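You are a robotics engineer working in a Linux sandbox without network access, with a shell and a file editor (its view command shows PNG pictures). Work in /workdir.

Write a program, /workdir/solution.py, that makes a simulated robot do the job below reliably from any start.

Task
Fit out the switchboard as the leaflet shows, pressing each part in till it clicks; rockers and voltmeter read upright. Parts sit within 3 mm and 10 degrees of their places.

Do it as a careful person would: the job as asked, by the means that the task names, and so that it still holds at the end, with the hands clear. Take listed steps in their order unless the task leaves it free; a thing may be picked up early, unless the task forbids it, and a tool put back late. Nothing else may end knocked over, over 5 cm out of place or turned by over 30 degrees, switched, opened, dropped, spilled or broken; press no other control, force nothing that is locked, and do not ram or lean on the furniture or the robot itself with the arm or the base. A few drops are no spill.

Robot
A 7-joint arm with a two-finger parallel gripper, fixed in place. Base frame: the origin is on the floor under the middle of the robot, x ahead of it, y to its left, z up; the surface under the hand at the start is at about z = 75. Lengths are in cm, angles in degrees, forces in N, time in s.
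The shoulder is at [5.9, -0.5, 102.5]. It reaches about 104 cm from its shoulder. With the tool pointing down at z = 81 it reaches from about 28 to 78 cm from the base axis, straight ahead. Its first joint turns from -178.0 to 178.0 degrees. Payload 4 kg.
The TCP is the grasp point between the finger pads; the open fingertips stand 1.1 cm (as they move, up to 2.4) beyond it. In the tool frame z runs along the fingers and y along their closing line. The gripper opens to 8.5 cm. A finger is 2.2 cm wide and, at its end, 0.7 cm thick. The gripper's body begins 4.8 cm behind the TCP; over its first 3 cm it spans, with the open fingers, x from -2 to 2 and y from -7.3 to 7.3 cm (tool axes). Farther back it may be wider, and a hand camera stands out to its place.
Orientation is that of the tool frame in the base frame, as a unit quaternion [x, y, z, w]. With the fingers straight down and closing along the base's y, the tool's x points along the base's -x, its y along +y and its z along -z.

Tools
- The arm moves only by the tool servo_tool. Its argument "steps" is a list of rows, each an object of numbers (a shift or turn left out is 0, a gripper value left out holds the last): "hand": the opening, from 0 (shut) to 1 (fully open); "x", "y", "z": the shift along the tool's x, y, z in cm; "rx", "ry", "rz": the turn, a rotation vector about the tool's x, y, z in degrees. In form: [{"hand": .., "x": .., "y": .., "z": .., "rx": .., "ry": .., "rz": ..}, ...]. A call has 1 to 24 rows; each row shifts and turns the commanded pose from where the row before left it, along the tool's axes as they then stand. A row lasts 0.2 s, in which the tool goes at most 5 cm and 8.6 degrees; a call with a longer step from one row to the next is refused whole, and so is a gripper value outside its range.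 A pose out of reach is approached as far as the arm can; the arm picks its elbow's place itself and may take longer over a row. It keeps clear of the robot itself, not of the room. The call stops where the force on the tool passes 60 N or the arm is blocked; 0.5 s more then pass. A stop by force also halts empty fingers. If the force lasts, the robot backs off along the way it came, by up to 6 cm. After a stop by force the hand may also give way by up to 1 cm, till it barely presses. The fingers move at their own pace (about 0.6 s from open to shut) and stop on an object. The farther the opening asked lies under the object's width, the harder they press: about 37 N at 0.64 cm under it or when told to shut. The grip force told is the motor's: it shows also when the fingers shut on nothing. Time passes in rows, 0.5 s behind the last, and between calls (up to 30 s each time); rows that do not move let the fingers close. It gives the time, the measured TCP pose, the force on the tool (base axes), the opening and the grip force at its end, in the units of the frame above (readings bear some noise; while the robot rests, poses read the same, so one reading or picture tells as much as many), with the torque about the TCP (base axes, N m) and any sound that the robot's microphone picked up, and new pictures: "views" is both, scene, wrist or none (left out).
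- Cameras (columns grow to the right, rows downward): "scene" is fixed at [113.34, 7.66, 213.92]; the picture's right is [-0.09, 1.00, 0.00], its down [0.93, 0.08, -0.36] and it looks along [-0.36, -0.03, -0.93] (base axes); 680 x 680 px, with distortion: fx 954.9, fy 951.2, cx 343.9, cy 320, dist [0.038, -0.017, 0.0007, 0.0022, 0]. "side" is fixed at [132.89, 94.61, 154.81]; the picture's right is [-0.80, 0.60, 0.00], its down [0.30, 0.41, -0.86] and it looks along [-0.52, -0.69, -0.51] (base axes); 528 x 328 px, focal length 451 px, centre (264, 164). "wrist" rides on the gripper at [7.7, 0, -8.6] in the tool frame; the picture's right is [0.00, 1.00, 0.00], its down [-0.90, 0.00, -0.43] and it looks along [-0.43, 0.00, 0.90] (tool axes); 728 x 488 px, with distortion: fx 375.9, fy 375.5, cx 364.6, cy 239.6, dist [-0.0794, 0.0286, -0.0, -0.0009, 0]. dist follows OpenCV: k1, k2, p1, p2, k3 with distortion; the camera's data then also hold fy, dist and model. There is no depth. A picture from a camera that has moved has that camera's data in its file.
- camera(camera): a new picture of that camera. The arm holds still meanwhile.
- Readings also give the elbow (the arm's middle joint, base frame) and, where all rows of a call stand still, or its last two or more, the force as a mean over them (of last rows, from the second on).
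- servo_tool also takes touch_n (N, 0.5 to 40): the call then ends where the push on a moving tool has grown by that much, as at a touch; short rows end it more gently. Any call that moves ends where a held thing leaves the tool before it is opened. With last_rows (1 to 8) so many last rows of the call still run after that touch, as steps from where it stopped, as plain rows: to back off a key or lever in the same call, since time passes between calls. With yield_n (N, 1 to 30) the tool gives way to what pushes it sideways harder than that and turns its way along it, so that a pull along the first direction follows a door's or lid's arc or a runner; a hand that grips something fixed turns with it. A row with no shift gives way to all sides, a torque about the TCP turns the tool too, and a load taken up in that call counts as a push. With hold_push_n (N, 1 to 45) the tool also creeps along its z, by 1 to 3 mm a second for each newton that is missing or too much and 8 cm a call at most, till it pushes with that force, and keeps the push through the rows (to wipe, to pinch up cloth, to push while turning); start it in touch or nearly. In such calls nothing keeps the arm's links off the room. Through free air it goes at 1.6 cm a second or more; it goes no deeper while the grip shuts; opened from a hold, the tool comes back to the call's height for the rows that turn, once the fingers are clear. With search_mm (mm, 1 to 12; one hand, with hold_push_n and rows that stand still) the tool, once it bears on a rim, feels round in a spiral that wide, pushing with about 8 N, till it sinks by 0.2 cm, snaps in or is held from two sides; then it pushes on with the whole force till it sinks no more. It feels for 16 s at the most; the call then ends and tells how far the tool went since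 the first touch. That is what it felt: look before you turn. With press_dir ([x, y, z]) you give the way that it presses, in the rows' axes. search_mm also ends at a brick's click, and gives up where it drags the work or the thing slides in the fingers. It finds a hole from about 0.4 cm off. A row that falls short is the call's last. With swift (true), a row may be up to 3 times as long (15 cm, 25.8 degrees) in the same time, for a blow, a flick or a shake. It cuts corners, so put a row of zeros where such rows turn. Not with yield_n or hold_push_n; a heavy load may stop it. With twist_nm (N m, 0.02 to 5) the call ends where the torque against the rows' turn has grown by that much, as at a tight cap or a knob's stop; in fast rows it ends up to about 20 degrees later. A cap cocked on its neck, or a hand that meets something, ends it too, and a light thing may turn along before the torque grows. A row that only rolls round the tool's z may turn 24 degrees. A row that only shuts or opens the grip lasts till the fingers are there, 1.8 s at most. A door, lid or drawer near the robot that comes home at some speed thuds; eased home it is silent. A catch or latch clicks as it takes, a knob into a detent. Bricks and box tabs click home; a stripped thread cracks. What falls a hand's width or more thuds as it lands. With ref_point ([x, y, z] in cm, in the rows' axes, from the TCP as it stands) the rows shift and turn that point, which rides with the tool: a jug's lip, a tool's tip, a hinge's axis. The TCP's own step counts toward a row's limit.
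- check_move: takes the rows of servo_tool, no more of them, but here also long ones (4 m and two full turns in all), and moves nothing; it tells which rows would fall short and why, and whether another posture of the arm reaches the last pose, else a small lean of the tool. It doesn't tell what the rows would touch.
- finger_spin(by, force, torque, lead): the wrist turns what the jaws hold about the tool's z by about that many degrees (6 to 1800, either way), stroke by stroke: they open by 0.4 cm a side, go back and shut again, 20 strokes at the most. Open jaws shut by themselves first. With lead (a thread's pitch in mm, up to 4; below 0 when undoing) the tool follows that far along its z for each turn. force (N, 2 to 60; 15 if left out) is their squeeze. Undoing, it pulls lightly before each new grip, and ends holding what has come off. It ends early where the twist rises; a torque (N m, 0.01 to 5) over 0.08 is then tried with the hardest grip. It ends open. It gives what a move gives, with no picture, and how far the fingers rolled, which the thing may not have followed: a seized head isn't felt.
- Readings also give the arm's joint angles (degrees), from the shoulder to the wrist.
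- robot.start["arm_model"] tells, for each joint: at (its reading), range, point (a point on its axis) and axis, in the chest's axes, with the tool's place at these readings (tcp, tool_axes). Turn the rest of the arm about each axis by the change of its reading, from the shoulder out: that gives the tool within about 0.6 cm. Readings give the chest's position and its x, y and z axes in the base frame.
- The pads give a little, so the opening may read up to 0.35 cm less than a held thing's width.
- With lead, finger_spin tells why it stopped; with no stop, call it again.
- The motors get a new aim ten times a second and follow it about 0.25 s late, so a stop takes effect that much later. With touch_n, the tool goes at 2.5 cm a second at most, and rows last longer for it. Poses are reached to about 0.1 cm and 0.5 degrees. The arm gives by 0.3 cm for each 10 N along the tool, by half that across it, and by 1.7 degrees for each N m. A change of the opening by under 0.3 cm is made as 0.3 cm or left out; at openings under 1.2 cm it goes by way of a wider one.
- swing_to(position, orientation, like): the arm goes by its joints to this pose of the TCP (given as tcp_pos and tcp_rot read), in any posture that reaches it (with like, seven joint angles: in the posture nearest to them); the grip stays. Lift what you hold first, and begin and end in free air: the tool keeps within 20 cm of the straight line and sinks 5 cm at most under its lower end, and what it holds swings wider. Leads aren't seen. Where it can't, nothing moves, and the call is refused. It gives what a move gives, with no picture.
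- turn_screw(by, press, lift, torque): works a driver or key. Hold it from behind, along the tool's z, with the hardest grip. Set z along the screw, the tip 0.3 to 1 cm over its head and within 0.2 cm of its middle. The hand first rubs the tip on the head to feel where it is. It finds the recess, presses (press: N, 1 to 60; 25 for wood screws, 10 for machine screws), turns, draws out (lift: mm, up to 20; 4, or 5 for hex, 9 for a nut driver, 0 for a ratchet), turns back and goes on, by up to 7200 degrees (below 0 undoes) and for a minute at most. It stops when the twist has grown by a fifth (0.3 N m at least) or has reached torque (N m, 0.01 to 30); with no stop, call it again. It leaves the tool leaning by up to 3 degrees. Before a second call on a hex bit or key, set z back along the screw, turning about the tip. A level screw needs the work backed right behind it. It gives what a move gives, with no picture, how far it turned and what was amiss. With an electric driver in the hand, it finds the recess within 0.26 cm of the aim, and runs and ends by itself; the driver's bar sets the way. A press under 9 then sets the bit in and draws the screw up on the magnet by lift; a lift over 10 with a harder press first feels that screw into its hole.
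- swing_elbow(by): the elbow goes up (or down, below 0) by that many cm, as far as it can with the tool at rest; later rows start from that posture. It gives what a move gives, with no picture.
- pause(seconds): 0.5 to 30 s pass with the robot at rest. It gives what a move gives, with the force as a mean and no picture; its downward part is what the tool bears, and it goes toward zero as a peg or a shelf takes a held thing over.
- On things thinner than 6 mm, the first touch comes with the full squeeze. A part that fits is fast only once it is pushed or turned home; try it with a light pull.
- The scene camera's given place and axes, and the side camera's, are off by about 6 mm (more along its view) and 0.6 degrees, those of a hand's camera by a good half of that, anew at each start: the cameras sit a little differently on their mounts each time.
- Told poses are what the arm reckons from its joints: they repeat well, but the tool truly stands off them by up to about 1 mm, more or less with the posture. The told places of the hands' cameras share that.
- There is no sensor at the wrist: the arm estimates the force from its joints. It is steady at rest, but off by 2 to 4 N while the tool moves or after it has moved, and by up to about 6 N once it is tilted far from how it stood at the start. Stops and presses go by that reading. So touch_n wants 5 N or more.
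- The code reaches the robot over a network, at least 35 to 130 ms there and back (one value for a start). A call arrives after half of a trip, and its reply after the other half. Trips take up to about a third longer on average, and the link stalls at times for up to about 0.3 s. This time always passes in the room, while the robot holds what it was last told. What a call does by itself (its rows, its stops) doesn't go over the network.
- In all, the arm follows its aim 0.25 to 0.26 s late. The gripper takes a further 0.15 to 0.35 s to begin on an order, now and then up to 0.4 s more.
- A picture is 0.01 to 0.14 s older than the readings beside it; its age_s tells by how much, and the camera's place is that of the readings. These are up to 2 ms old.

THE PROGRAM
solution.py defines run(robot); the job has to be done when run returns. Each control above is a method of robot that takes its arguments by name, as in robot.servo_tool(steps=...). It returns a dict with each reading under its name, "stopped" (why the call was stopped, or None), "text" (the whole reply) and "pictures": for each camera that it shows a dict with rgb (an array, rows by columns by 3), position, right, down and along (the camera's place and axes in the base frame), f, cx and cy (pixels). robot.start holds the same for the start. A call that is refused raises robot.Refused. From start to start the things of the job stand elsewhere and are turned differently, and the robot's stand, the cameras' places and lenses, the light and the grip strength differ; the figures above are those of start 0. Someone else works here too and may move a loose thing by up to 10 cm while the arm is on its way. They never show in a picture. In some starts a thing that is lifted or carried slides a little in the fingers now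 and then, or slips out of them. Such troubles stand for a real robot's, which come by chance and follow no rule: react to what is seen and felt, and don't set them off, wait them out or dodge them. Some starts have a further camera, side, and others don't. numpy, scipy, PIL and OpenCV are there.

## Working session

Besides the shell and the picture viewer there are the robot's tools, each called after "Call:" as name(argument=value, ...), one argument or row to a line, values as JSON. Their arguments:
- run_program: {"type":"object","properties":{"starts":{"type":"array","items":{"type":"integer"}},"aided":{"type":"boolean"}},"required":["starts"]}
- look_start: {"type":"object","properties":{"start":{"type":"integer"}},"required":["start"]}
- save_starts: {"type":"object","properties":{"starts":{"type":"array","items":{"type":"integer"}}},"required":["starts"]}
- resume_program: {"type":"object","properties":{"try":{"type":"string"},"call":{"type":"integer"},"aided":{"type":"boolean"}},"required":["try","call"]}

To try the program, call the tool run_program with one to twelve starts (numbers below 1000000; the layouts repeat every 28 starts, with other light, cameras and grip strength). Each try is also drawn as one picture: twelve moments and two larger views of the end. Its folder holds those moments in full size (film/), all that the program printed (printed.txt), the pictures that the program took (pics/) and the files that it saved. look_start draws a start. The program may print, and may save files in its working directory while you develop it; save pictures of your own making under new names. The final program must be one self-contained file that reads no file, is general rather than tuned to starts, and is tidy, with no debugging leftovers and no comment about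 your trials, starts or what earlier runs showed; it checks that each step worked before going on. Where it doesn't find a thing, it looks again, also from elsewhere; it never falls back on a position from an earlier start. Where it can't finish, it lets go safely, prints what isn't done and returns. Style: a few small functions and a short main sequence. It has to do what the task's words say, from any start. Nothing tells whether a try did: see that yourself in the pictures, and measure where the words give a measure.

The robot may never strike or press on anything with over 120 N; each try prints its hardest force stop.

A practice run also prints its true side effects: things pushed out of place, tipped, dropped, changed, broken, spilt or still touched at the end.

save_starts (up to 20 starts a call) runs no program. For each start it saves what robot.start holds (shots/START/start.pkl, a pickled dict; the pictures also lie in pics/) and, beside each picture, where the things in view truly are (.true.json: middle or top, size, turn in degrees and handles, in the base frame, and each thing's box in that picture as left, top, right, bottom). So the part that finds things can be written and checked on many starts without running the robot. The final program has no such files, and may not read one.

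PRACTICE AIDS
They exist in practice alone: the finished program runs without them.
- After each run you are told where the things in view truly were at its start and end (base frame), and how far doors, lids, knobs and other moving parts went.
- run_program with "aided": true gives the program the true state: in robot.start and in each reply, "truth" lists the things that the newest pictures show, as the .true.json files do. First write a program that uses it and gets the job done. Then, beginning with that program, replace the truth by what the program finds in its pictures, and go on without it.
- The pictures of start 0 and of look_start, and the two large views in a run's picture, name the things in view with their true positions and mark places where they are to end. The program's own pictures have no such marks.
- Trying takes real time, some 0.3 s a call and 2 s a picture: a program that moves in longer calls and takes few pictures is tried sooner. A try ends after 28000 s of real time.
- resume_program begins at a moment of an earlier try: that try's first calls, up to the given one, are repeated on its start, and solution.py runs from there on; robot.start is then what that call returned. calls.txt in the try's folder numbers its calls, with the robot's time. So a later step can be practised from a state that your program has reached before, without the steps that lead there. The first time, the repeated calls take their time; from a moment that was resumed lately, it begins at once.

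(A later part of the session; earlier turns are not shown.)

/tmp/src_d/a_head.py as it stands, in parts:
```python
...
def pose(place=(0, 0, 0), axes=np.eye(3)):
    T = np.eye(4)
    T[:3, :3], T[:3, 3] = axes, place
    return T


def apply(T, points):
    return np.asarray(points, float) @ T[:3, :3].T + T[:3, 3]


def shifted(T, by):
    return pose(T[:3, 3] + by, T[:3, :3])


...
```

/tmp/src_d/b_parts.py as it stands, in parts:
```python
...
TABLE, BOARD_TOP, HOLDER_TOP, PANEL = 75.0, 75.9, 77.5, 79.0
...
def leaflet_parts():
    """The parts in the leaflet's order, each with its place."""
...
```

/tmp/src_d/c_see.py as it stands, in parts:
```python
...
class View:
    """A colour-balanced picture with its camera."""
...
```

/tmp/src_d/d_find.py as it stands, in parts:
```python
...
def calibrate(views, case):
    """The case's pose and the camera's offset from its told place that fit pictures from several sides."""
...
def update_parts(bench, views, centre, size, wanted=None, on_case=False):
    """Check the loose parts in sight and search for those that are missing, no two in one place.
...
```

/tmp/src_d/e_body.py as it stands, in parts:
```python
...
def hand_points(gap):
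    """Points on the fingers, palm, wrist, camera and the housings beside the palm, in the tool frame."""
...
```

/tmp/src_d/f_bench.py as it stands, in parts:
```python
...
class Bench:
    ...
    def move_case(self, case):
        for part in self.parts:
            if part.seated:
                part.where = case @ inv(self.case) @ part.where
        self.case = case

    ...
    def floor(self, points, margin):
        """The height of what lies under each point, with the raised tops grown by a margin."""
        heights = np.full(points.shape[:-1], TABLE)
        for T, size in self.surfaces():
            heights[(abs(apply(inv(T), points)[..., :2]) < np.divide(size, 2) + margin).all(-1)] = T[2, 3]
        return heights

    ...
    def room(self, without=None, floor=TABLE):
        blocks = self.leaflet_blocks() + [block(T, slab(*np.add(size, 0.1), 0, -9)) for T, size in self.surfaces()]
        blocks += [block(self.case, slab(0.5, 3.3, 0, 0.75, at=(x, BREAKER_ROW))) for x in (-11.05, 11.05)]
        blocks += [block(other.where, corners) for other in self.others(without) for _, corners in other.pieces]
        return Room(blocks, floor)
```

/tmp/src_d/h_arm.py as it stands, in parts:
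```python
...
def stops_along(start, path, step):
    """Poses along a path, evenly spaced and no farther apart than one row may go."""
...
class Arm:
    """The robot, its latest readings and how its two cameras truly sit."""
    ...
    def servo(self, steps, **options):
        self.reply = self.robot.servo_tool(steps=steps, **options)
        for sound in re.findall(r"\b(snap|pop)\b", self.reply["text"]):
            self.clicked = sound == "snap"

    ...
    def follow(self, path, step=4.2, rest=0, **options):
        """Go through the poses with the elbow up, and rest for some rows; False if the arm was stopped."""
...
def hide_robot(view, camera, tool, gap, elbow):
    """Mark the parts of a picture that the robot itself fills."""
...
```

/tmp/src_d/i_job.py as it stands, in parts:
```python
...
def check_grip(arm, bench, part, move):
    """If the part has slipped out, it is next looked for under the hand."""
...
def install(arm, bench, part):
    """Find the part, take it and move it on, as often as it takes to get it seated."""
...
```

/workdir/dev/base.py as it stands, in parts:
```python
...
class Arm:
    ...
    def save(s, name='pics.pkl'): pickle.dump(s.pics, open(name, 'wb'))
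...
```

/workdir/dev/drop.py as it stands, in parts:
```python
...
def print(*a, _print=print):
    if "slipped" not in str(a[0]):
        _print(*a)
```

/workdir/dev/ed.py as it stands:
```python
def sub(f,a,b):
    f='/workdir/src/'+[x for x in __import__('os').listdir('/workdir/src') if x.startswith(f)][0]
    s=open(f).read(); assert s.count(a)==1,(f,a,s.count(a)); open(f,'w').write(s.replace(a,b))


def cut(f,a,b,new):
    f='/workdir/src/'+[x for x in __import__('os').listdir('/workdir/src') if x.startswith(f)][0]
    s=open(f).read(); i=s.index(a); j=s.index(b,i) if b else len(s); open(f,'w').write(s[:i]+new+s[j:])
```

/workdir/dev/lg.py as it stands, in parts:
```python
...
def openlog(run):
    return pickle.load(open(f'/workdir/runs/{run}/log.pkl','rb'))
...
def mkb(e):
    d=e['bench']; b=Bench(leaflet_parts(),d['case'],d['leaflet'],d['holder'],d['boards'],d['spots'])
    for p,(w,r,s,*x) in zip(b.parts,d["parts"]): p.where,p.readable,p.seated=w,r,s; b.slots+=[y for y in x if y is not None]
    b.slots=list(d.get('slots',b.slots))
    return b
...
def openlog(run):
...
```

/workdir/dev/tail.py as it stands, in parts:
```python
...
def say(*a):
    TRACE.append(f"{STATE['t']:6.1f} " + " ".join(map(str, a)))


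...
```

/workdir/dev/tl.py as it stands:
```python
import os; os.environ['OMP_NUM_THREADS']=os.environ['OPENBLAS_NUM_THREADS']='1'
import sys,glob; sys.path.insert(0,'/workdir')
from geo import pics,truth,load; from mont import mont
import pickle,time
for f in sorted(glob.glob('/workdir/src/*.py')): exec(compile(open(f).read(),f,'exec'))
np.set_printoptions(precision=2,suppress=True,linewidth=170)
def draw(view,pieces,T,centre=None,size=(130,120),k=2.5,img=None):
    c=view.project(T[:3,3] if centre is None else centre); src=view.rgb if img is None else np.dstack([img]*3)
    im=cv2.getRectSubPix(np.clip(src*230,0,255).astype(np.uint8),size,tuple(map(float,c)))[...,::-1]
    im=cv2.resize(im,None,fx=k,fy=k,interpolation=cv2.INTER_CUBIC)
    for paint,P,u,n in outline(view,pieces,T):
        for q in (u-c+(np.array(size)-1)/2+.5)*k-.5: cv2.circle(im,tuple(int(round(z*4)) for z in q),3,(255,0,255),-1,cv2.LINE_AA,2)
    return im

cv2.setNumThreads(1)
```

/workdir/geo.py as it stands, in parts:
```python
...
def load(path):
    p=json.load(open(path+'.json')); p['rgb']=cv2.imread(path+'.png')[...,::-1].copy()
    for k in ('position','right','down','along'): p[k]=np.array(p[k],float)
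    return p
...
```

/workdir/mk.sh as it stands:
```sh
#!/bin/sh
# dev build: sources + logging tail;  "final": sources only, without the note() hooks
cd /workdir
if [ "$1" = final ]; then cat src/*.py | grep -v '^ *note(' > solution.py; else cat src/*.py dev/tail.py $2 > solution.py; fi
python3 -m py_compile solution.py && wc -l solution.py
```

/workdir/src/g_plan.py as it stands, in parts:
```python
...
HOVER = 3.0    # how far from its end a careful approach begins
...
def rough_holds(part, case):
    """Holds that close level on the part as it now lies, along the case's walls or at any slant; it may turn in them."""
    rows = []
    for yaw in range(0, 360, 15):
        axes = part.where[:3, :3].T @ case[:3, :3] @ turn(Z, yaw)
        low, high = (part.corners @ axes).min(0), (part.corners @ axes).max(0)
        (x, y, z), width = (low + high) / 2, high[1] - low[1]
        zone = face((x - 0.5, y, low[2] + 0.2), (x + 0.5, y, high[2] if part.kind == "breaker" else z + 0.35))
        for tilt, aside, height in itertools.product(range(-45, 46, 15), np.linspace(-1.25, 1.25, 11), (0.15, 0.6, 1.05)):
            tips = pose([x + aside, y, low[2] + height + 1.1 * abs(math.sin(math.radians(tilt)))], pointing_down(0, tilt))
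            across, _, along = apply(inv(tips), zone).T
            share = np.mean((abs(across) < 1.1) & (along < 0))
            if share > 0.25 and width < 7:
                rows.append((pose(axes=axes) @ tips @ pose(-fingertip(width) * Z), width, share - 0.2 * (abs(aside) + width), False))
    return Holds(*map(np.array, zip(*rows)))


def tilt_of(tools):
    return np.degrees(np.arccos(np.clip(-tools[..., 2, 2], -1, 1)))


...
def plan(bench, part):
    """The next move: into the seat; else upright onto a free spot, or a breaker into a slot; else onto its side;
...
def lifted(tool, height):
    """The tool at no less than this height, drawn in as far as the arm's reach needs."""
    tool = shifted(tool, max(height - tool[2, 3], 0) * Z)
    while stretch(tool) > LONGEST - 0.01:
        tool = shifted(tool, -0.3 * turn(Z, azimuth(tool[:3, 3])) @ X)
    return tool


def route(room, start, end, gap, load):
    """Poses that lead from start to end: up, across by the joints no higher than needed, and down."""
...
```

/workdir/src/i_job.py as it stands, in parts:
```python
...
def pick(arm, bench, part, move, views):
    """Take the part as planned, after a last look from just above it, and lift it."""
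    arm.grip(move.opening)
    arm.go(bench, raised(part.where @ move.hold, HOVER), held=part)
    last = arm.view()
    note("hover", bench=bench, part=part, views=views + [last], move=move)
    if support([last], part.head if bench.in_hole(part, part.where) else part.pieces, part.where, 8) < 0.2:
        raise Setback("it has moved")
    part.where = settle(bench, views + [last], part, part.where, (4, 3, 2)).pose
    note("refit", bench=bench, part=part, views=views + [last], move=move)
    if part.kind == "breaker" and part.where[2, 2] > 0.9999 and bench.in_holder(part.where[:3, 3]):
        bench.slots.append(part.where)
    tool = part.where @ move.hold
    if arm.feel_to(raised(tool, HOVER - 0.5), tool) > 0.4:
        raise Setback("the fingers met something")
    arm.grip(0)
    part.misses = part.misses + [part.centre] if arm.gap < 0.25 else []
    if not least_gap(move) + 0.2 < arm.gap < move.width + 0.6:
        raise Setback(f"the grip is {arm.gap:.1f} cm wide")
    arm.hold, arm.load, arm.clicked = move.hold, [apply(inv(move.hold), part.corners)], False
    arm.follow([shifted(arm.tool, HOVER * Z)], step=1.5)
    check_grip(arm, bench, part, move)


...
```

Call:
run_program(
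  starts=[144,145,146,147,148,149,150,151,152,153,154,155],
)

```text
start 144: the program ran to its end; ended at 595 s after 401 calls; force stops 0; side effects: none; picture: runs/032_start144/film.png
truly, at the start (base frame, cm): switchboard case middle [61.0, -2.5, 77.3], turned 90.0 degrees; round voltmeter middle [58.0, -31.0, 77.4], turned 90.0 degrees; black power outlet middle [63.5, -21.4, 77.4], turned 89.0 degrees; red outlet cap middle [69.9, -19.2, 76.8], turned -150.0 degrees; green rocker middle [50.0, -24.0, 77.5], turned 90.0 degrees; white rocker middle [58.8, -25.4, 77.1], turned -5.0 degrees; blue rocker middle [69.6, -25.3, 77.1], turned 72.0 degrees; red rocker middle [47.2, -15.0, 76.2], turned 163.0 degrees; yellow rocker middle [59.6, -37.7, 77.1], turned 133.0 degrees; orange breaker middle [58.1, 29.2, 77.5], turned 90.0 degrees; orange breaker middle [58.2, 20.4, 77.5], turned 90.0 degrees; red breaker middle [58.2, 16.0, 77.5], turned 90.0 degrees; red breaker middle [58.1, 33.6, 77.5], turned 90.0 degrees; blue breaker middle [58.2, 24.8, 77.5], turned 90.0 degrees; clear breaker cover middle [52.2, 24.7, 77.3], turned 95.0 degrees; switchboard leaflet middle [32.5, 3.6, 88.3], turned 88.0 degrees
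truly, at the end (base frame, cm): switchboard case middle [61.0, -2.5, 77.3], turned 90.0 degrees; round voltmeter middle [54.2, -7.5, 78.8], turned 90.0 degrees; black power outlet middle [54.2, 2.5, 78.8], turned 111.0 degrees; red outlet cap middle [54.2, 2.5, 80.4], turned -103.0 degrees; green rocker middle [60.6, -11.3, 78.9], turned 90.0 degrees; white rocker middle [60.6, -6.9, 78.9], turned 90.0 degrees; blue rocker middle [60.6, -2.5, 78.9], turned 90.0 degrees; red rocker middle [60.6, 1.9, 78.9], turned 90.0 degrees; yellow rocker middle [60.6, 6.3, 78.9], turned 90.0 degrees; orange breaker middle [67.4, -11.3, 79.2], turned 90.0 degrees; orange breaker middle [67.4, -6.9, 79.2], turned 90.0 degrees; red breaker middle [67.4, 1.9, 79.2], turned 90.0 degrees; red breaker middle [67.4, -2.5, 79.2], turned 90.0 degrees; blue breaker middle [67.4, 6.3, 79.2], turned 90.0 degrees; clear breaker cover middle [67.4, -2.5, 80.4], turned -90.0 degrees; breaker board middle [58.1, 24.8, 76.2], turned 90.0 degrees
All parts are fitted.

start 145: the program ran to its end; ended at 842 s after 491 calls; force stops 0; side effects: none; picture: runs/032_start145/film.png
truly, at the start (base frame, cm): switchboard case middle [49.5, -51.8, 77.3], turned -33.0 degrees; round voltmeter middle [7.9, -61.9, 76.7], turned 69.0 degrees; black power outlet middle [26.7, -75.5, 77.4], turned 48.0 degrees; red outlet cap middle [41.1, -68.4, 76.8], turned 120.0 degrees; green rocker middle [24.8, -48.6, 76.5], turned 97.0 degrees; white rocker middle [34.7, -66.0, 77.1], turned -131.0 degrees; blue rocker middle [21.5, -63.9, 77.1], turned -22.0 degrees; red rocker middle [33.8, -58.6, 76.8], turned 21.0 degrees; yellow rocker middle [19.3, -71.2, 77.1], turned 73.0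 degrees; orange breaker middle [66.3, -22.9, 77.5], turned 45.0 degrees; orange breaker middle [60.1, -29.1, 77.5], turned 45.0 degrees; red breaker middle [56.9, -32.2, 77.5], turned 45.0 degrees; red breaker middle [69.5, -19.9, 77.5], turned 45.0 degrees; blue breaker middle [63.2, -26.0, 77.5], turned 45.0 degrees; clear breaker cover middle [60.5, -17.1, 77.3], turned -125.0 degrees; switchboard leaflet middle [26.6, -25.1, 88.3], turned 45.0 degrees
truly, at the end (base frame, cm): switchboard case middle [49.5, -51.8, 77.3], turned -33.0 degrees; round voltmeter middle [49.0, -43.4, 78.8], turned -33.0 degrees; black power outlet middle [57.4, -48.8, 78.8], turned 77.0 degrees; red outlet cap middle [57.4, -48.8, 80.4], turned 133.0 degrees; green rocker middle [42.3, -46.7, 78.9], turned -33.0 degrees; white rocker middle [46.0, -49.1, 78.9], turned -33.0 degrees; blue rocker middle [49.7, -51.5, 78.9], turned -33.0 degrees; red rocker middle [53.4, -53.9, 78.9], turned -33.0 degrees; yellow rocker middle [57.1, -56.3, 78.9], turned -32.0 degrees; orange breaker middle [38.6, -52.4, 79.2], turned -33.0 degrees; orange breaker middle [42.3, -54.8, 79.2], turned -33.0 degrees; red breaker middle [49.7, -59.6, 79.2], turned -33.0 degrees; red breaker middle [46.0, -57.2, 79.2], turned -33.0 degrees; blue breaker middle [53.4, -62.0, 79.2], turned -33.0 degrees; clear breaker cover middle [46.0, -57.2, 80.4], turned 147.0 degrees; rocker board middle [24.2, -67.8, 75.4], turned 48.0 degrees
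yellow rocker: it slipped out
cover: it slipped out
All parts are fitted.

start 146: the program ran to its end; ended at 776 s after 475 calls; force stops 0; side effects: none; picture: runs/032_start146/film.png
truly, at the start (base frame, cm): switchboard case middle [61.8, 8.3, 77.3], turned 87.0 degrees; round voltmeter middle [56.7, -7.3, 76.7], turned 52.0 degrees; black power outlet middle [63.6, -6.9, 76.7], turned -157.0 degrees; red outlet cap middle [65.8, -14.7, 76.8], turned 9.0 degrees; green rocker middle [51.1, -7.7, 76.6], turned 86.0 degrees; white rocker middle [58.9, -26.4, 77.1], turned 108.0 degrees; blue rocker middle [52.0, -20.7, 77.1], turned 167.0 degrees; red rocker middle [44.5, -17.7, 76.6], turned -180.0 degrees; yellow rocker middle [52.1, -30.6, 77.1], turned -55.0 degrees; orange breaker middle [58.5, 40.4, 77.5], turned 90.0 degrees; orange breaker middle [58.5, 31.6, 77.5], turned 90.0 degrees; red breaker middle [58.5, 27.2, 77.5], turned 90.0 degrees; red breaker middle [58.5, 44.8, 77.5], turned 90.0 degrees; blue breaker middle [58.5, 36.0, 77.5], turned 90.0 degrees; clear breaker cover middle [46.0, 38.4, 77.1], turned 89.0 degrees; rocker board middle [58.5, -21.0, 75.4], turned 90.0 degrees
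truly, at the end (base frame, cm): switchboard case middle [61.8, 8.3, 77.3], turned 87.0 degrees; round voltmeter middle [54.8, 3.7, 78.8], turned 87.0 degrees; black power outlet middle [55.3, 13.7, 78.8], turned -35.0 degrees; red outlet cap middle [55.3, 13.7, 80.4], turned 29.0 degrees; green rocker middle [61.0, -0.4, 78.9], turned 87.0 degrees; white rocker middle [61.2, 4.0, 78.9], turned 87.0 degrees; blue rocker middle [61.4, 8.4, 78.9], turned 87.0 degrees; red rocker middle [61.6, 12.7, 78.9], turned 88.0 degrees; yellow rocker middle [61.9, 17.1, 78.9], turned 87.0 degrees; orange breaker middle [67.8, -0.8, 79.2], turned 87.0 degrees; orange breaker middle [68.0, 3.6, 79.2], turned 87.0 degrees; red breaker middle [68.2, 8.0, 79.2], turned 87.0 degrees; red breaker middle [68.4, 12.4, 79.2], turned 87.0 degrees; blue breaker middle [68.7, 16.8, 79.2], turned 87.0 degrees; clear breaker cover middle [68.2, 8.0, 80.4], turned 87.0 degrees; breaker board middle [58.5, 35.8, 76.2], turned 90.0 degrees
voltmeter: it slipped out
All parts are fitted.

start 147: the program ran to its end; ended at 638 s after 405 calls; force stops 0; side effects: none; picture: runs/032_start147/film.png
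truly, at the start (base frame, cm): switchboard case middle [63.0, -7.7, 77.3], turned 88.0 degrees; round voltmeter middle [66.4, -24.7, 77.4], turned -156.0 degrees; black power outlet middle [49.0, -40.5, 77.4], turned -27.0 degrees; red outlet cap middle [72.4, -24.9, 76.8], turned 133.0 degrees; green rocker middle [48.6, -26.0, 77.1], turned 5.0 degrees; white rocker middle [55.5, -42.1, 77.1], turned 43.0 degrees; blue rocker middle [51.2, -35.1, 77.5], turned 88.0 degrees; red rocker middle [59.7, -25.5, 77.1], turned -146.0 degrees; yellow rocker middle [57.8, -33.5, 77.1], turned 5.0 degrees; orange breaker middle [58.1, 23.3, 77.5], turned 90.0 degrees; orange breaker middle [58.1, 14.5, 77.5], turned 90.0 degrees; red breaker middle [58.1, 10.1, 77.5], turned 90.0 degrees; red breaker middle [58.1, 27.7, 77.5], turned 90.0 degrees; blue breaker middle [58.1, 18.9, 77.5], turned 90.0 degrees; clear breaker cover middle [49.9, 26.5, 77.3], turned 75.0 degrees; switchboard leaflet middle [31.9, -8.7, 88.3], turned 88.0 degrees
truly, at the end (base frame, cm): switchboard case middle [63.0, -7.7, 77.3], turned 88.0 degrees; round voltmeter middle [56.0, -12.5, 78.8], turned 88.0 degrees; black power outlet middle [56.4, -2.5, 78.8], turned 12.0 degrees; red outlet cap middle [56.4, -2.5, 80.4], turned 161.0 degrees; green rocker middle [62.3, -16.5, 78.9], turned 88.0 degrees; white rocker middle [62.4, -12.1, 78.9], turned 89.0 degrees; blue rocker middle [62.6, -7.7, 78.9], turned 88.0 degrees; red rocker middle [62.8, -3.3, 78.9], turned 88.0 degrees; yellow rocker middle [62.9, 1.1, 78.9], turned 88.0 degrees; orange breaker middle [69.2, -12.3, 79.2], turned 88.0 degrees; orange breaker middle [69.1, -16.7, 79.2], turned 88.0 degrees; red breaker middle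 [69.5, -3.6, 79.2], turned 88.0 degrees; red breaker middle [69.4, -7.9, 79.2], turned 88.0 degrees; blue breaker middle [69.7, 0.8, 79.2], turned 88.0 degrees; clear breaker cover middle [69.4, -7.9, 80.4], turned -92.0 degrees; breaker board middle [58.0, 19.0, 76.2], turned 90.0 degrees
voltmeter: it slipped out
All parts are fitted.

start 148: the program ran to its end; ended at 859 s after 538 calls; force stops 0; side effects: none; picture: runs/032_start148/film.png
truly, at the start (base frame, cm): switchboard case middle [63.0, 3.4, 77.3], turned -180.0 degrees; round voltmeter middle [58.5, -25.1, 77.4], turned -68.0 degrees; black power outlet middle [70.4, -21.4, 77.4], turned 88.0 degrees; red outlet cap middle [51.8, -26.0, 76.8], turned -156.0 degrees; green rocker middle [46.1, -17.8, 77.1], turned 131.0 degrees; white rocker middle [56.2, -34.0, 77.5], turned 86.0 degrees; blue rocker middle [45.5, -10.6, 76.2], turned 162.0 degrees; red rocker middle [64.6, -15.8, 77.1], turned 14.0 degrees; yellow rocker middle [56.3, -17.1, 77.1], turned 13.0 degrees; orange breaker middle [57.3, 35.5, 77.5], turned 88.0 degrees; orange breaker middle [57.0, 26.8, 77.5], turned 88.0 degrees; red breaker middle [56.9, 22.4, 77.5], turned 88.0 degrees; red breaker middle [57.4, 39.9, 77.5], turned 88.0 degrees; blue breaker middle [57.1, 31.1, 77.5], turned 88.0 degrees; clear breaker cover middle [45.0, 39.1, 77.3], turned -118.0 degrees; switchboard leaflet middle [31.5, 2.5, 88.3], turned 90.0 degrees
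truly, at the end (base frame, cm): switchboard case middle [63.0, 3.4, 77.3], turned -180.0 degrees; round voltmeter middle [68.0, -3.3, 78.8], turned -179.0 degrees; black power outlet middle [58.0, -3.4, 78.8], turned 103.0 degrees; red outlet cap middle [58.0, -3.4, 80.4], turned -128.0 degrees; green rocker middle [71.8, 3.1, 78.9], turned -180.0 degrees; white rocker middle [67.4, 3.0, 78.9], turned -179.0 degrees; blue rocker middle [63.0, 3.0, 78.9], turned -180.0 degrees; red rocker middle [58.6, 3.0, 78.9], turned -180.0 degrees; yellow rocker middle [54.2, 3.0, 78.9], turned -180.0 degrees; orange breaker middle [67.3, 9.8, 79.2], turned -179.0 degrees; orange breaker middle [71.7, 9.9, 79.2], turned -180.0 degrees; red breaker middle [62.9, 9.8, 79.2], turned -180.0 degrees; red breaker middle [58.5, 9.8, 79.2], turned -180.0 degrees; blue breaker middle [56.7, 16.3, 75.3], turned 128.0 degrees; clear breaker cover middle [45.0, 39.0, 77.3], turned -118.0 degrees; breaker board middle [57.0, 31.1, 76.2], turned 88.0 degrees
blue rocker: it slipped out
orange breaker: it slipped out
blue breaker: it slipped out
blue breaker: the grip is 0.0 cm wide
blue breaker: the grip is 0.0 cm wide
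blue breaker: the grip is 0.0 cm wide
blue breaker: the grip is 0.0 cm wide
blue breaker: the grip is 0.0 cm wide
blue breaker: the grip is 0.0 cm wide
Not fitted: blue breaker, cover

start 149: the program ran to its end; ended at 676 s after 418 calls; force stops 0; side effects: none; picture: runs/032_start149/film.png
truly, at the start (base frame, cm): switchboard case middle [60.8, 4.8, 77.3], turned 90.0 degrees; round voltmeter middle [58.0, -26.0, 77.4], turned 90.0 degrees; black power outlet middle [52.6, -10.9, 76.7], turned 1.0 degrees; red outlet cap middle [52.6, -25.8, 76.8], turned -152.0 degrees; green rocker middle [50.0, -19.0, 77.5], turned 90.0 degrees; white rocker middle [60.6, -19.4, 77.1], turned -160.0 degrees; blue rocker middle [46.6, -26.1, 77.1], turned 93.0 degrees; red rocker middle [69.9, -15.6, 77.1], turned -20.0 degrees; yellow rocker middle [46.1, -33.6, 77.1], turned -124.0 degrees; orange breaker middle [58.5, 35.4, 77.5], turned 90.0 degrees; orange breaker middle [58.5, 26.6, 77.5], turned 90.0 degrees; red breaker middle [58.5, 22.2, 77.5], turned 90.0 degrees; red breaker middle [58.5, 39.8, 77.5], turned 90.0 degrees; blue breaker middle [58.5, 31.0, 77.5], turned 90.0 degrees; clear breaker cover middle [44.7, 26.9, 76.9], turned 93.0 degrees; breaker board middle [58.5, 31.0, 76.2], turned 90.0 degrees
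truly, at the end (base frame, cm): switchboard case middle [60.8, 4.8, 77.3], turned 90.0 degrees; round voltmeter middle [54.0, -0.2, 78.8], turned 90.0 degrees; black power outlet middle [54.0, 9.8, 78.8], turned 20.0 degrees; red outlet cap middle [54.0, 9.8, 80.4], turned -105.0 degrees; green rocker middle [60.4, -4.0, 78.9], turned 90.0 degrees; white rocker middle [60.4, 0.4, 78.9], turned 90.0 degrees; blue rocker middle [60.4, 4.8, 78.9], turned 91.0 degrees; red rocker middle [60.4, 9.2, 78.9], turned 90.0 degrees; yellow rocker middle [60.4, 13.6, 78.9], turned 90.0 degrees; orange breaker middle [67.2, -4.0, 79.2], turned 90.0 degrees; orange breaker middle [67.2, 0.4, 79.2], turned 90.0 degrees; red breaker middle [67.2, 9.2, 79.2], turned 90.0 degrees; red breaker middle [67.2, 4.8, 79.2], turned 90.0 degrees; blue breaker middle [67.2, 13.6, 79.2], turned 90.0 degrees; clear breaker cover middle [67.2, 4.8, 80.4], turned 90.0 degrees; breaker board middle [58.5, 30.8, 76.2], turned 90.0 degrees
All parts are fitted.

start 150: the program ran to its end; ended at 704 s after 440 calls; force stops 0; side effects: none; picture: runs/032_start150/film.png
truly, at the start (base frame, cm): switchboard case middle [58.3, -12.1, 77.3], turned 90.0 degrees; round voltmeter middle [70.8, -30.6, 77.4], turned 136.0 degrees; black power outlet middle [45.9, -40.3, 77.4], turned -125.0 degrees; red outlet cap middle [58.5, -35.3, 76.8], turned -47.0 degrees; green rocker middle [48.0, -33.7, 77.1], turned 128.0 degrees; white rocker middle [51.2, -47.3, 77.1], turned -137.0 degrees; blue rocker middle [43.7, -49.8, 76.5], turned 179.0 degrees; red rocker middle [49.7, -27.5, 76.5], turned 90.0 degrees; yellow rocker middle [58.1, -43.0, 77.1], turned -64.0 degrees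; orange breaker middle [57.6, 20.4, 77.5], turned 88.0 degrees; orange breaker middle [57.3, 11.6, 77.5], turned 88.0 degrees; red breaker middle [57.2, 7.2, 77.5], turned 88.0 degrees; red breaker middle [57.8, 24.8, 77.5], turned 88.0 degrees; blue breaker middle [57.5, 16.0, 77.5], turned 88.0 degrees; clear breaker cover middle [49.0, 16.2, 77.3], turned 88.0 degrees; breaker board middle [57.5, 16.0, 76.2], turned 88.0 degrees
truly, at the end (base frame, cm): switchboard case middle [58.3, -12.1, 77.3], turned 90.0 degrees; round voltmeter middle [51.6, -17.2, 78.8], turned 90.0 degrees; black power outlet middle [51.5, -7.2, 78.8], turned -82.0 degrees; red outlet cap middle [51.5, -7.2, 80.4], turned -33.0 degrees; green rocker middle [58.0, -20.9, 78.9], turned 90.0 degrees; white rocker middle [58.0, -16.5, 78.9], turned 89.0 degrees; blue rocker middle [57.9, -12.1, 78.9], turned 90.0 degrees; red rocker middle [57.9, -7.7, 78.9], turned 90.0 degrees; yellow rocker middle [57.9, -3.3, 78.9], turned 90.0 degrees; orange breaker middle [64.8, -16.5, 79.2], turned 91.0 degrees; orange breaker middle [64.8, -20.9, 79.2], turned 90.0 degrees; red breaker middle [64.7, -7.7, 79.2], turned 90.0 degrees; red breaker middle [64.7, -12.1, 79.2], turned 90.0 degrees; blue breaker middle [64.7, -3.3, 79.2], turned 90.0 degrees; clear breaker cover middle [64.7, -12.1, 80.4], turned -90.0 degrees; switchboard leaflet middle [31.7, -11.6, 88.3], turned 89.0 degrees
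green rocker: it has moved
All parts are fitted.

start 151: the program ran to its end; ended at 648 s after 407 calls; force stops 0; side effects: none; picture: runs/032_start151/film.png
truly, at the start (base frame, cm): switchboard case middle [62.4, -6.6, 77.3], turned 89.0 degrees; round voltmeter middle [59.5, -34.5, 77.4], turned -128.0 degrees; black power outlet middle [67.2, -29.7, 77.4], turned 97.0 degrees; red outlet cap middle [61.5, -23.1, 76.4], turned 93.0 degrees; green rocker middle [45.7, -22.9, 76.8], turned 131.0 degrees; white rocker middle [69.2, -24.6, 77.1], turned -69.0 degrees; blue rocker middle [46.6, -38.0, 77.1], turned -27.0 degrees; red rocker middle [57.9, -29.0, 77.5], turned 91.0 degrees; yellow rocker middle [54.1, -45.1, 77.1], turned -86.0 degrees; orange breaker middle [57.4, 25.3, 77.5], turned 90.0 degrees; orange breaker middle [57.3, 16.5, 77.5], turned 90.0 degrees; red breaker middle [57.3, 12.1, 77.5], turned 90.0 degrees; red breaker middle [57.4, 29.7, 77.5], turned 90.0 degrees; blue breaker middle [57.3, 20.9, 77.5], turned 90.0 degrees; clear breaker cover middle [49.7, 22.5, 77.3], turned -80.0 degrees; switchboard leaflet middle [31.5, -7.5, 88.3], turned 90.0 degrees
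truly, at the end (base frame, cm): switchboard case middle [62.4, -6.6, 77.3], turned 89.0 degrees; round voltmeter middle [55.5, -11.5, 78.8], turned 88.0 degrees; black power outlet middle [55.7, -1.5, 78.8], turned 168.0 degrees; red outlet cap middle [55.7, -1.5, 80.4], turned -178.0 degrees; green rocker middle [61.9, -15.4, 78.9], turned 89.0 degrees; white rocker middle [61.9, -11.0, 78.9], turned 89.0 degrees; blue rocker middle [62.0, -6.6, 78.9], turned 89.0 degrees; red rocker middle [62.0, -2.2, 78.9], turned 89.0 degrees; yellow rocker middle [62.1, 2.2, 78.9], turned 89.0 degrees; orange breaker middle [68.7, -15.5, 79.2], turned 89.0 degrees; orange breaker middle [68.7, -11.1, 79.2], turned 89.0 degrees; red breaker middle [68.8, -2.3, 79.2], turned 89.0 degrees; red breaker middle [68.8, -6.7, 79.2], turned 89.0 degrees; blue breaker middle [68.9, 2.1, 79.2], turned 89.0 degrees; clear breaker cover middle [68.8, -6.7, 80.4], turned 89.0 degrees; breaker board middle [57.1, 20.8, 76.2], turned 90.0 degrees
All parts are fitted.

start 152: the program ran to its end; ended at 701 s after 438 calls; force stops 0; side effects: none; picture: runs/032_start152/film.png
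truly, at the start (base frame, cm): switchboard case middle [64.3, -2.9, 77.3], turned -101.0 degrees; round voltmeter middle [70.7, -21.7, 77.4], turned -1.0 degrees; black power outlet middle [65.5, -35.0, 77.4], turned 90.0 degrees; red outlet cap middle [65.0, -22.9, 76.8], turned 66.0 degrees; green rocker middle [59.8, -30.0, 77.1], turned 14.0 degrees; white rocker middle [43.7, -38.2, 76.8], turned -134.0 degrees; blue rocker middle [55.1, -36.6, 77.1], turned 126.0 degrees; red rocker middle [49.2, -29.6, 77.1], turned -98.0 degrees; yellow rocker middle [45.6, -16.8, 76.5], turned 106.0 degrees; orange breaker middle [57.7, 30.7, 77.5], turned 88.0 degrees; orange breaker middle [57.3, 21.9, 77.5], turned 88.0 degrees; red breaker middle [57.1, 17.5, 77.5], turned 88.0 degrees; red breaker middle [57.8, 35.1, 77.5], turned 88.0 degrees; blue breaker middle [57.5, 26.3, 77.5], turned 88.0 degrees; clear breaker cover middle [44.9, 35.1, 76.8], turned 70.0 degrees; switchboard leaflet middle [31.5, -2.5, 88.3], turned 90.0 degrees
truly, at the end (base frame, cm): switchboard case middle [64.3, -2.9, 77.3], turned -101.0 degrees; round voltmeter middle [71.9, 0.7, 78.8], turned -101.0 degrees; black power outlet middle [70.0, -9.1, 78.8], turned 118.0 degrees; red outlet cap middle [70.0, -9.1, 80.4], turned 75.0 degrees; green rocker middle [66.4, 5.7, 78.9], turned -101.0 degrees; white rocker middle [65.5, 1.4, 78.9], turned -101.0 degrees; blue rocker middle [64.7, -3.0, 78.9], turned -101.0 degrees; red rocker middle [63.8, -7.3, 78.9], turned -101.0 degrees; yellow rocker middle [63.0, -11.6, 78.9], turned -101.0 degrees; orange breaker middle [59.7, 7.0, 79.2], turned -101.0 degrees; orange breaker middle [58.8, 2.7, 79.2], turned -101.0 degrees; red breaker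 middle [57.1, -6.0, 79.2], turned -101.0 degrees; red breaker middle [58.0, -1.6, 79.2], turned -101.0 degrees; blue breaker middle [56.3, -10.3, 79.2], turned -101.0 degrees; clear breaker cover middle [58.0, -1.6, 80.4], turned 79.0 degrees; switchboard leaflet middle [31.6, -2.6, 88.3], turned 90.0 degrees
All parts are fitted.

start 153: the program ran to its end; ended at 604 s after 383 calls; force stops 0; side effects: none; picture: runs/032_start153/film.png
truly, at the start (base frame, cm): switchboard case middle [44.9, -48.4, 77.3], turned 45.0 degrees; round voltmeter middle [13.4, -66.1, 77.4], turned 140.0 degrees; black power outlet middle [24.3, -66.2, 77.4], turned -57.0 degrees; red outlet cap middle [30.8, -68.9, 76.8], turned 45.0 degrees; green rocker middle [32.3, -60.4, 77.1], turned -168.0 degrees; white rocker middle [17.2, -72.1, 77.1], turned -142.0 degrees; blue rocker middle [28.0, -53.0, 76.8], turned 18.0 degrees; red rocker middle [16.7, -60.6, 77.1], turned 147.0 degrees; yellow rocker middle [38.9, -71.1, 76.8], turned -25.0 degrees; orange breaker middle [65.5, -24.0, 77.5], turned 45.0 degrees; orange breaker middle [59.3, -30.3, 77.5], turned 45.0 degrees; red breaker middle [56.2, -33.4, 77.5], turned 45.0 degrees; red breaker middle [68.6, -20.9, 77.5], turned 45.0 degrees; blue breaker middle [62.4, -27.2, 77.5], turned 45.0 degrees; clear breaker cover middle [60.9, -12.0, 77.3], turned -158.0 degrees; switchboard leaflet middle [24.5, -28.9, 88.3], turned 46.0 degrees
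truly, at the end (base frame, cm): switchboard case middle [44.9, -48.4, 77.3], turned 45.0 degrees; round voltmeter middle [36.6, -47.1, 78.8], turned 45.0 degrees; black power outlet middle [43.7, -40.1, 78.8], turned -29.0 degrees; red outlet cap middle [43.7, -40.1, 80.4], turned 75.0 degrees; green rocker middle [38.4, -54.4, 78.9], turned 45.0 degrees; white rocker middle [41.5, -51.2, 78.9], turned 45.0 degrees; blue rocker middle [44.6, -48.1, 78.9], turned 44.0 degrees; red rocker middle [47.8, -45.0, 78.9], turned 45.0 degrees; yellow rocker middle [50.9, -41.9, 78.9], turned 45.0 degrees; orange breaker middle [43.2, -59.2, 79.2], turned 44.0 degrees; orange breaker middle [46.3, -56.1, 79.2], turned 45.0 degrees; red breaker middle [52.6, -49.8, 79.2], turned 45.0 degrees; red breaker middle [49.5, -52.9, 79.2], turned 45.0 degrees; blue breaker middle [55.7, -46.7, 79.2], turned 45.0 degrees; clear breaker cover middle [49.5, -52.9, 80.4], turned 45.0 degrees; breaker board middle [62.4, -27.1, 76.2], turned 45.0 degrees
All parts are fitted.

start 154: the program ran to its end; ended at 744 s after 463 calls; force stops 0; side effects: none; picture: runs/032_start154/film.png
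truly, at the start (base frame, cm): switchboard case middle [66.5, 3.0, 77.3], turned -161.0 degrees; round voltmeter middle [48.3, -32.2, 77.4], turned -102.0 degrees; black power outlet middle [65.1, -30.8, 77.4], turned 92.0 degrees; red outlet cap middle [64.4, -19.3, 76.8], turned 128.0 degrees; green rocker middle [44.1, -24.1, 76.9], turned -177.0 degrees; white rocker middle [57.7, -34.0, 77.5], turned 92.0 degrees; blue rocker middle [54.9, -26.8, 77.1], turned 58.0 degrees; red rocker middle [60.5, -25.3, 77.1], turned 12.0 degrees; yellow rocker middle [45.9, -12.8, 76.2], turned 30.0 degrees; orange breaker middle [58.1, 35.2, 77.5], turned 89.0 degrees; orange breaker middle [58.0, 26.4, 77.5], turned 89.0 degrees; red breaker middle [57.9, 22.0, 77.5], turned 89.0 degrees; red breaker middle [58.2, 39.6, 77.5], turned 89.0 degrees; blue breaker middle [58.1, 30.8, 77.5], turned 89.0 degrees; clear breaker cover middle [49.6, 30.9, 77.3], turned 89.0 degrees; switchboard leaflet middle [31.4, 4.3, 88.3], turned 88.0 degrees
truly, at the end (base frame, cm): switchboard case middle [66.5, 3.0, 77.3], turned -161.0 degrees; round voltmeter middle [73.5, -1.8, 78.8], turned -160.0 degrees; black power outlet middle [64.0, -5.0, 78.8], turned 113.0 degrees; red outlet cap middle [64.0, -5.0, 80.4], turned 142.0 degrees; green rocker middle [75.0, 5.5, 78.9], turned -161.0 degrees; white rocker middle [70.8, 4.1, 78.9], turned -161.0 degrees; blue rocker middle [66.6, 2.6, 78.9], turned -161.0 degrees; red rocker middle [62.5, 1.2, 78.9], turned -161.0 degrees; yellow rocker middle [58.3, -0.2, 78.9], turned -161.0 degrees; orange breaker middle [72.7, 11.9, 79.2], turned -161.0 degrees; orange breaker middle [68.6, 10.5, 79.2], turned -161.0 degrees; red breaker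 middle [64.4, 9.1, 79.2], turned -161.0 degrees; red breaker middle [60.3, 7.6, 79.2], turned -161.0 degrees; blue breaker middle [56.1, 6.2, 79.2], turned -161.0 degrees; clear breaker cover middle [64.4, 9.1, 80.4], turned 19.0 degrees; breaker board middle [58.1, 30.8, 76.2], turned 89.0 degrees
blue rocker: it has moved
All parts are fitted.

start 155: the program ran to its end; ended at 675 s after 430 calls; force stops 0; side effects: none; picture: runs/032_start155/film.png
truly, at the start (base frame, cm): switchboard case middle [67.1, -6.2, 77.3], turned -164.0 degrees; round voltmeter middle [61.3, -36.5, 77.4], turned 146.0 degrees; black power outlet middle [48.9, -22.4, 76.7], turned -178.0 degrees; red outlet cap middle [66.8, -33.5, 76.8], turned 91.0 degrees; green rocker middle [51.4, -32.2, 77.1], turned 25.0 degrees; white rocker middle [59.6, -44.7, 77.5], turned 91.0 degrees; blue rocker middle [59.8, -24.6, 76.8], turned 91.0 degrees; red rocker middle [72.3, -29.2, 77.1], turned 66.0 degrees; yellow rocker middle [48.1, -40.9, 77.1], turned 127.0 degrees; orange breaker middle [58.5, 25.4, 77.5], turned 90.0 degrees; orange breaker middle [58.5, 16.6, 77.5], turned 90.0 degrees; red breaker middle [58.5, 12.2, 77.5], turned 90.0 degrees; red breaker middle [58.5, 29.8, 77.5], turned 90.0 degrees; blue breaker middle [58.5, 21.0, 77.5], turned 90.0 degrees; clear breaker cover middle [48.8, 24.0, 77.3], turned -113.0 degrees; switchboard leaflet middle [31.5, -7.5, 88.3], turned 90.0 degrees
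truly, at the end (base frame, cm): switchboard case middle [67.1, -6.2, 77.3], turned -164.0 degrees; round voltmeter middle [73.8, -11.4, 78.8], turned -164.0 degrees; black power outlet middle [64.2, -14.1, 78.8], turned 30.0 degrees; red outlet cap middle [64.2, -14.1, 80.4], turned 102.0 degrees; green rocker middle [75.7, -4.2, 78.9], turned -164.0 degrees; white rocker middle [71.4, -5.4, 78.9], turned -164.0 degrees; blue rocker middle [67.2, -6.6, 78.9], turned -164.0 degrees; red rocker middle [63.0, -7.8, 78.9], turned -164.0 degrees; yellow rocker middle [58.7, -9.0, 78.9], turned -164.0 degrees; orange breaker middle [69.6, 1.2, 79.2], turned -164.0 degrees; orange breaker middle [73.8, 2.4, 79.2], turned -164.0 degrees; red breaker middle [65.3, -0.1, 79.2], turned -164.0 degrees; red breaker middle [61.1, -1.3, 79.2], turned -164.0 degrees; blue breaker middle [56.9, -2.5, 79.2], turned -164.0 degrees; clear breaker cover middle [65.3, -0.1, 80.4], turned -164.0 degrees; breaker board middle [58.4, 21.0, 76.2], turned 90.0 degrees
All parts are fitted.
```

```bash
cd /workdir; cp solution.py /tmp/sol_032.py; rm -rf /tmp/src_e; cp -r src /tmp/src_e; tail -100 runs/032_start148/calls.txt | grep camera | tr '\n' ';'; python - <<'E'
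import glob
from PIL import Image
import numpy as np
f=sorted(glob.glob('/workdir/runs/032_start148/pics/*_wrist.png'))
print([x[-13:-10] for x in f[-26:]])
f=f[-18:-12]+f[-3:]
ims=[np.array(Image.open(x).convert('RGB').resize((582,390))) for x in f]
Image.fromarray(np.vstack([np.hstack(ims[0:3]),np.hstack(ims[3:6]),np.hstack(ims[6:9])])).save('/tmp/s1.png')
E
```

```text
439 686.4 s camera;444 696.0 s camera;456 712.9 s camera;458 714.5 s camera;460 718.1 s camera;462 719.8 s camera;465 728.5 s camera;474 744.4 s camera;476 746.0 s camera;481 759.2 s camera;488 769.6 s camera;490 771.3 s camera;493 780.2 s camera;500 790.4 s camera;503 793.8 s camera;506 802.9 s camera;515 817.9 s camera;517 819.6 s camera;521 831.1 s camera;528 841.6 s camera;530 843.2 s camera;533 850.7 s camera;['465', '468', '474', '483', '485', '491', '503', '505', '507', '509', '513', '522', '524', '529', '537', '539', '542', '549', '552', '555', '565', '567', '571', '578', '580', '584']
```

View /tmp/s1.png

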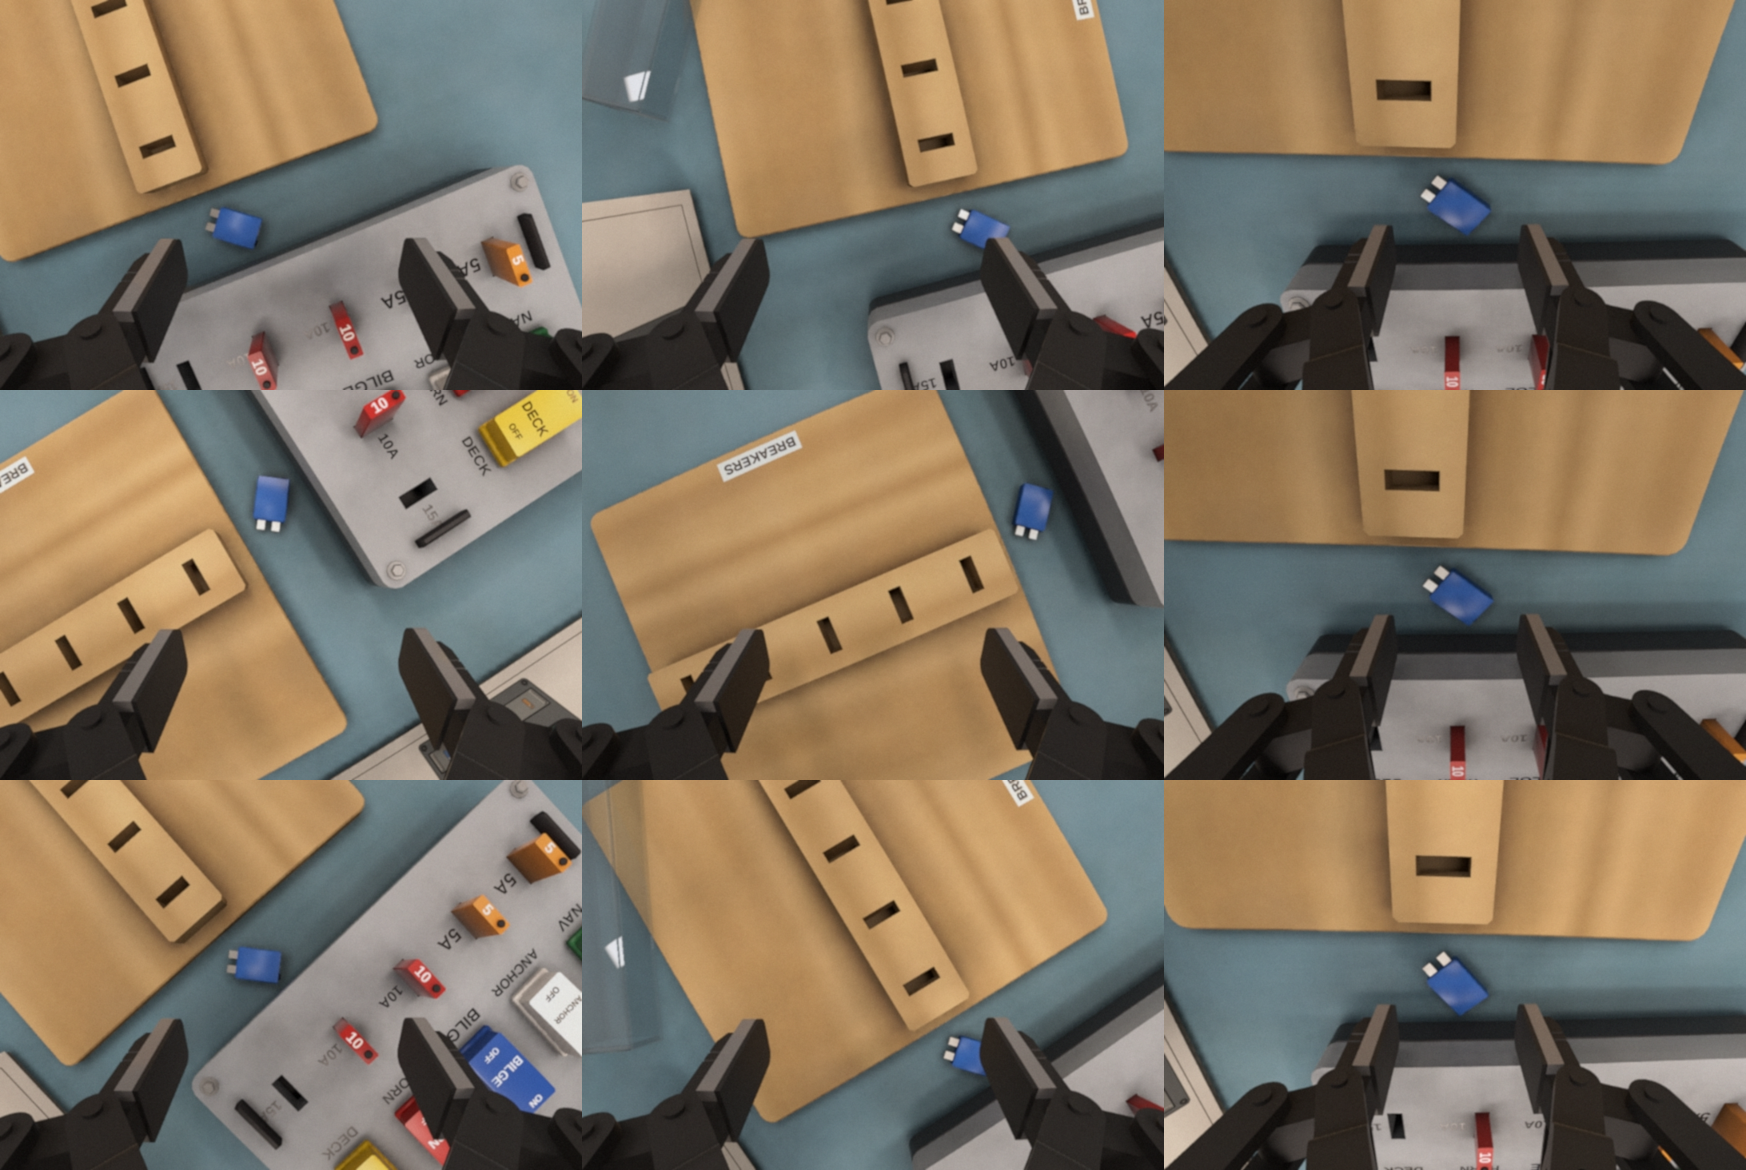

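```bash
cd /workdir && cat > dev/t21.py <<'E'
# t21.py LOGRUN FINALRUN PARTIDX PIC1 PIC2 X Y : rebuild a bench for a final-build run, plan, and write /tmp/x.py
exec(open('/workdir/dev/lg.py').read())
import glob,json,time
from PIL import Image
logrun,run,n,p1,p2,x,y=sys.argv[1:8]; n=int(n)
L,P=openlog(logrun)
k=[i for i,e in enumerate(L) if e['part']==n and e['tag']=='hover'][0]
b=mkb(L[k]); part=b.parts[n]
def pic(p):
    j=json.load(open(p+'.json')); j['rgb']=np.array(Image.open(p+'.png').convert('RGB')); return j
cam=pose([7.7,0,-8.6],np.column_stack([[0,1,0],[-0.9026,0,-0.4305],[-0.4305,0,0.9026]]))
fs=sorted(glob.glob(f'/workdir/runs/{run}/pics/*_wrist.png'))
vs=[View(pic(f[:-4])) for f in fs[1:5]+[f'/workdir/runs/{run}/pics/{p}_wrist.png' for p in (p1,p2)]]
for v in vs: hide_robot(v,'wrist',v.told@inv(cam),8.5,None)
case,mount=calibrate(vs[:4],b.case)
for v in vs: v.camera=v.told@mount
b.move_case(case)
if part.kind=='breaker': b.slots.append(part.where)
part.where=None; part.setbacks=1
print([p.name for p in update_parts(b,vs[4:],np.array([float(x),float(y),76]),22,part)])
print(part.where[2,:3], part.centre, apply(inv(b.case),part.centre))
m=plan(b,part)
if m:
    t=part.where@m.hold
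    print('rough',m.rough,'w',m.width,'tilt',tilt_of(t),'lowest tip',apply(t,hand_points(round(m.width,1)))[:,2].min(),'part top',apply(part.where,part.corners)[:,2].max())
data=dict(case=b.case,leaflet=b.leaflet,holder=b.holder,boards=b.boards,spots=b.spots,slots=b.slots,parts=[(p.where,p.readable,p.seated) for p in b.parts],mounts={'wrist':mount})
open('/tmp/x.py','w').write(f'''
DATA = pickle.loads({pickle.dumps(data)!r})
def _run(robot):
    arm, bench = Arm(robot), Bench(leaflet_parts(), DATA["case"], DATA["leaflet"], DATA["holder"], DATA["boards"], DATA["spots"], DATA["slots"])
    arm.mounts.update(DATA["mounts"])
    for p, (p.where, p.readable, p.seated) in zip(bench.parts, DATA["parts"]): pass
    for part in [p for p in bench.parts if not p.seated][:1]:
        part.setbacks = 1
        print(part.name, install(arm, bench, part))
    arm.follow([lifted(arm.tool, PANEL + 16)])
''')
E
python dev/t21.py 026_start120 032_start148 12 507 509 56.7 16.3; python - <<'E'
import json
for n in ('513','529','584'):
    j=json.load(open(f'/workdir/runs/032_start148/pics/{n}_wrist.json')); print(j['position'],j['along'])
E
```

```text
['blue breaker']
[-1. -0.  0.] [58.64 16.41 75.35] [  4.18 -12.98  -3.65]
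rough True w 3.6601704947286686 tilt 0.0 lowest tip 75.60451010982031 part top 75.70000000177002
[58.77, 24.06, 89.54] [-0.0008, -0.4291, -0.9033]
[58.46, 24.11, 89.55] [-0.001, -0.4317, -0.902]
[57.22, 23.97, 89.59] [0.0039, -0.4324, -0.9017]
```

```bash
cd /workdir && cat > /tmp/e.py <<'E'
import sys; sys.path.insert(0,'/workdir/dev')
from ed import *
sub('g_','high[2] if part.kind == "breaker" else z + 0.35','high[2] - 0.3 if part.kind == "breaker" else z + 0.35')
sub('i_','''    tool = part.where @ move.hold
    if arm.feel_to''','''    deeper = 0.1 * sum(norm(miss - part.centre) < 1.5 for miss in part.misses[-2:])
    tool = shifted(part.where @ move.hold, -deeper * Z)
    if arm.feel_to''')
E
python /tmp/e.py; python dev/t21.py 026_start120 032_start148 12 507 509 56.7 16.3; cp /tmp/x.py /tmp/x148.py
cat > dev/gapdrop.py <<'E'


# ---- fault injection: only the breakers, each let fall once between the holder and the case
import random
DROPS, _carry, _leads, RNG = set(), carry, leads, random.Random()


def carry(arm, bench, part, move, goal):
    if part not in DROPS and part.kind == "breaker":
        if not DROPS:
            RNG.seed(int(abs(bench.case[0, 3]) * 1e6))
        DROPS.add(part)
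        path = route(bench.room(part, floor=PANEL + 0.5), arm.tool, shifted(goal @ arm.hold, HOVER * Z), arm.gap, arm.load)
        stops = list(stops_along(arm.tool, path, 0.5)) if path else []
        ks = [k for k, s in enumerate(stops) if bench.floor(s[None, :3, 3], 0)[0] == TABLE]
        if ks:
            k = RNG.choice(ks)
            arm.follow(stops[:k + 1][::-1][::4][::-1], rest=1)
            arm.servo([{"hand": (arm.gap + 1.0) / 8.5}, {}, {}])
            arm.reply = dict(arm.reply, stopped="injected drop")
            say("INJECTED", part.name)
            check_grip(arm, bench, part, move)
    return _carry(arm, bench, part, move, goal)


def leads(arm, bench, part):
    return itertools.islice(_leads(arm, bench, part), 4)


_install = install


def install(arm, bench, part):
    if part.kind == "breaker" and not _install(arm, bench, part):
        print("FAILED", part.name)
        say("FAILED", part.name)
        part.seated = part.where is not None    # keep it as an obstacle only
    return True


def print(*a, _print=print):
    if "Not fitted" not in str(a[0]):
        _print(*a)
E
./mk.sh dev /tmp/x148.py
```

```text
['blue breaker']
[-1. -0.  0.] [58.64 16.41 75.35] [  4.18 -12.98  -3.65]
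rough True w 3.6601704947286686 tilt 0.0 lowest tip 75.15451010982032 part top 75.70000000177002
1794 solution.py
```

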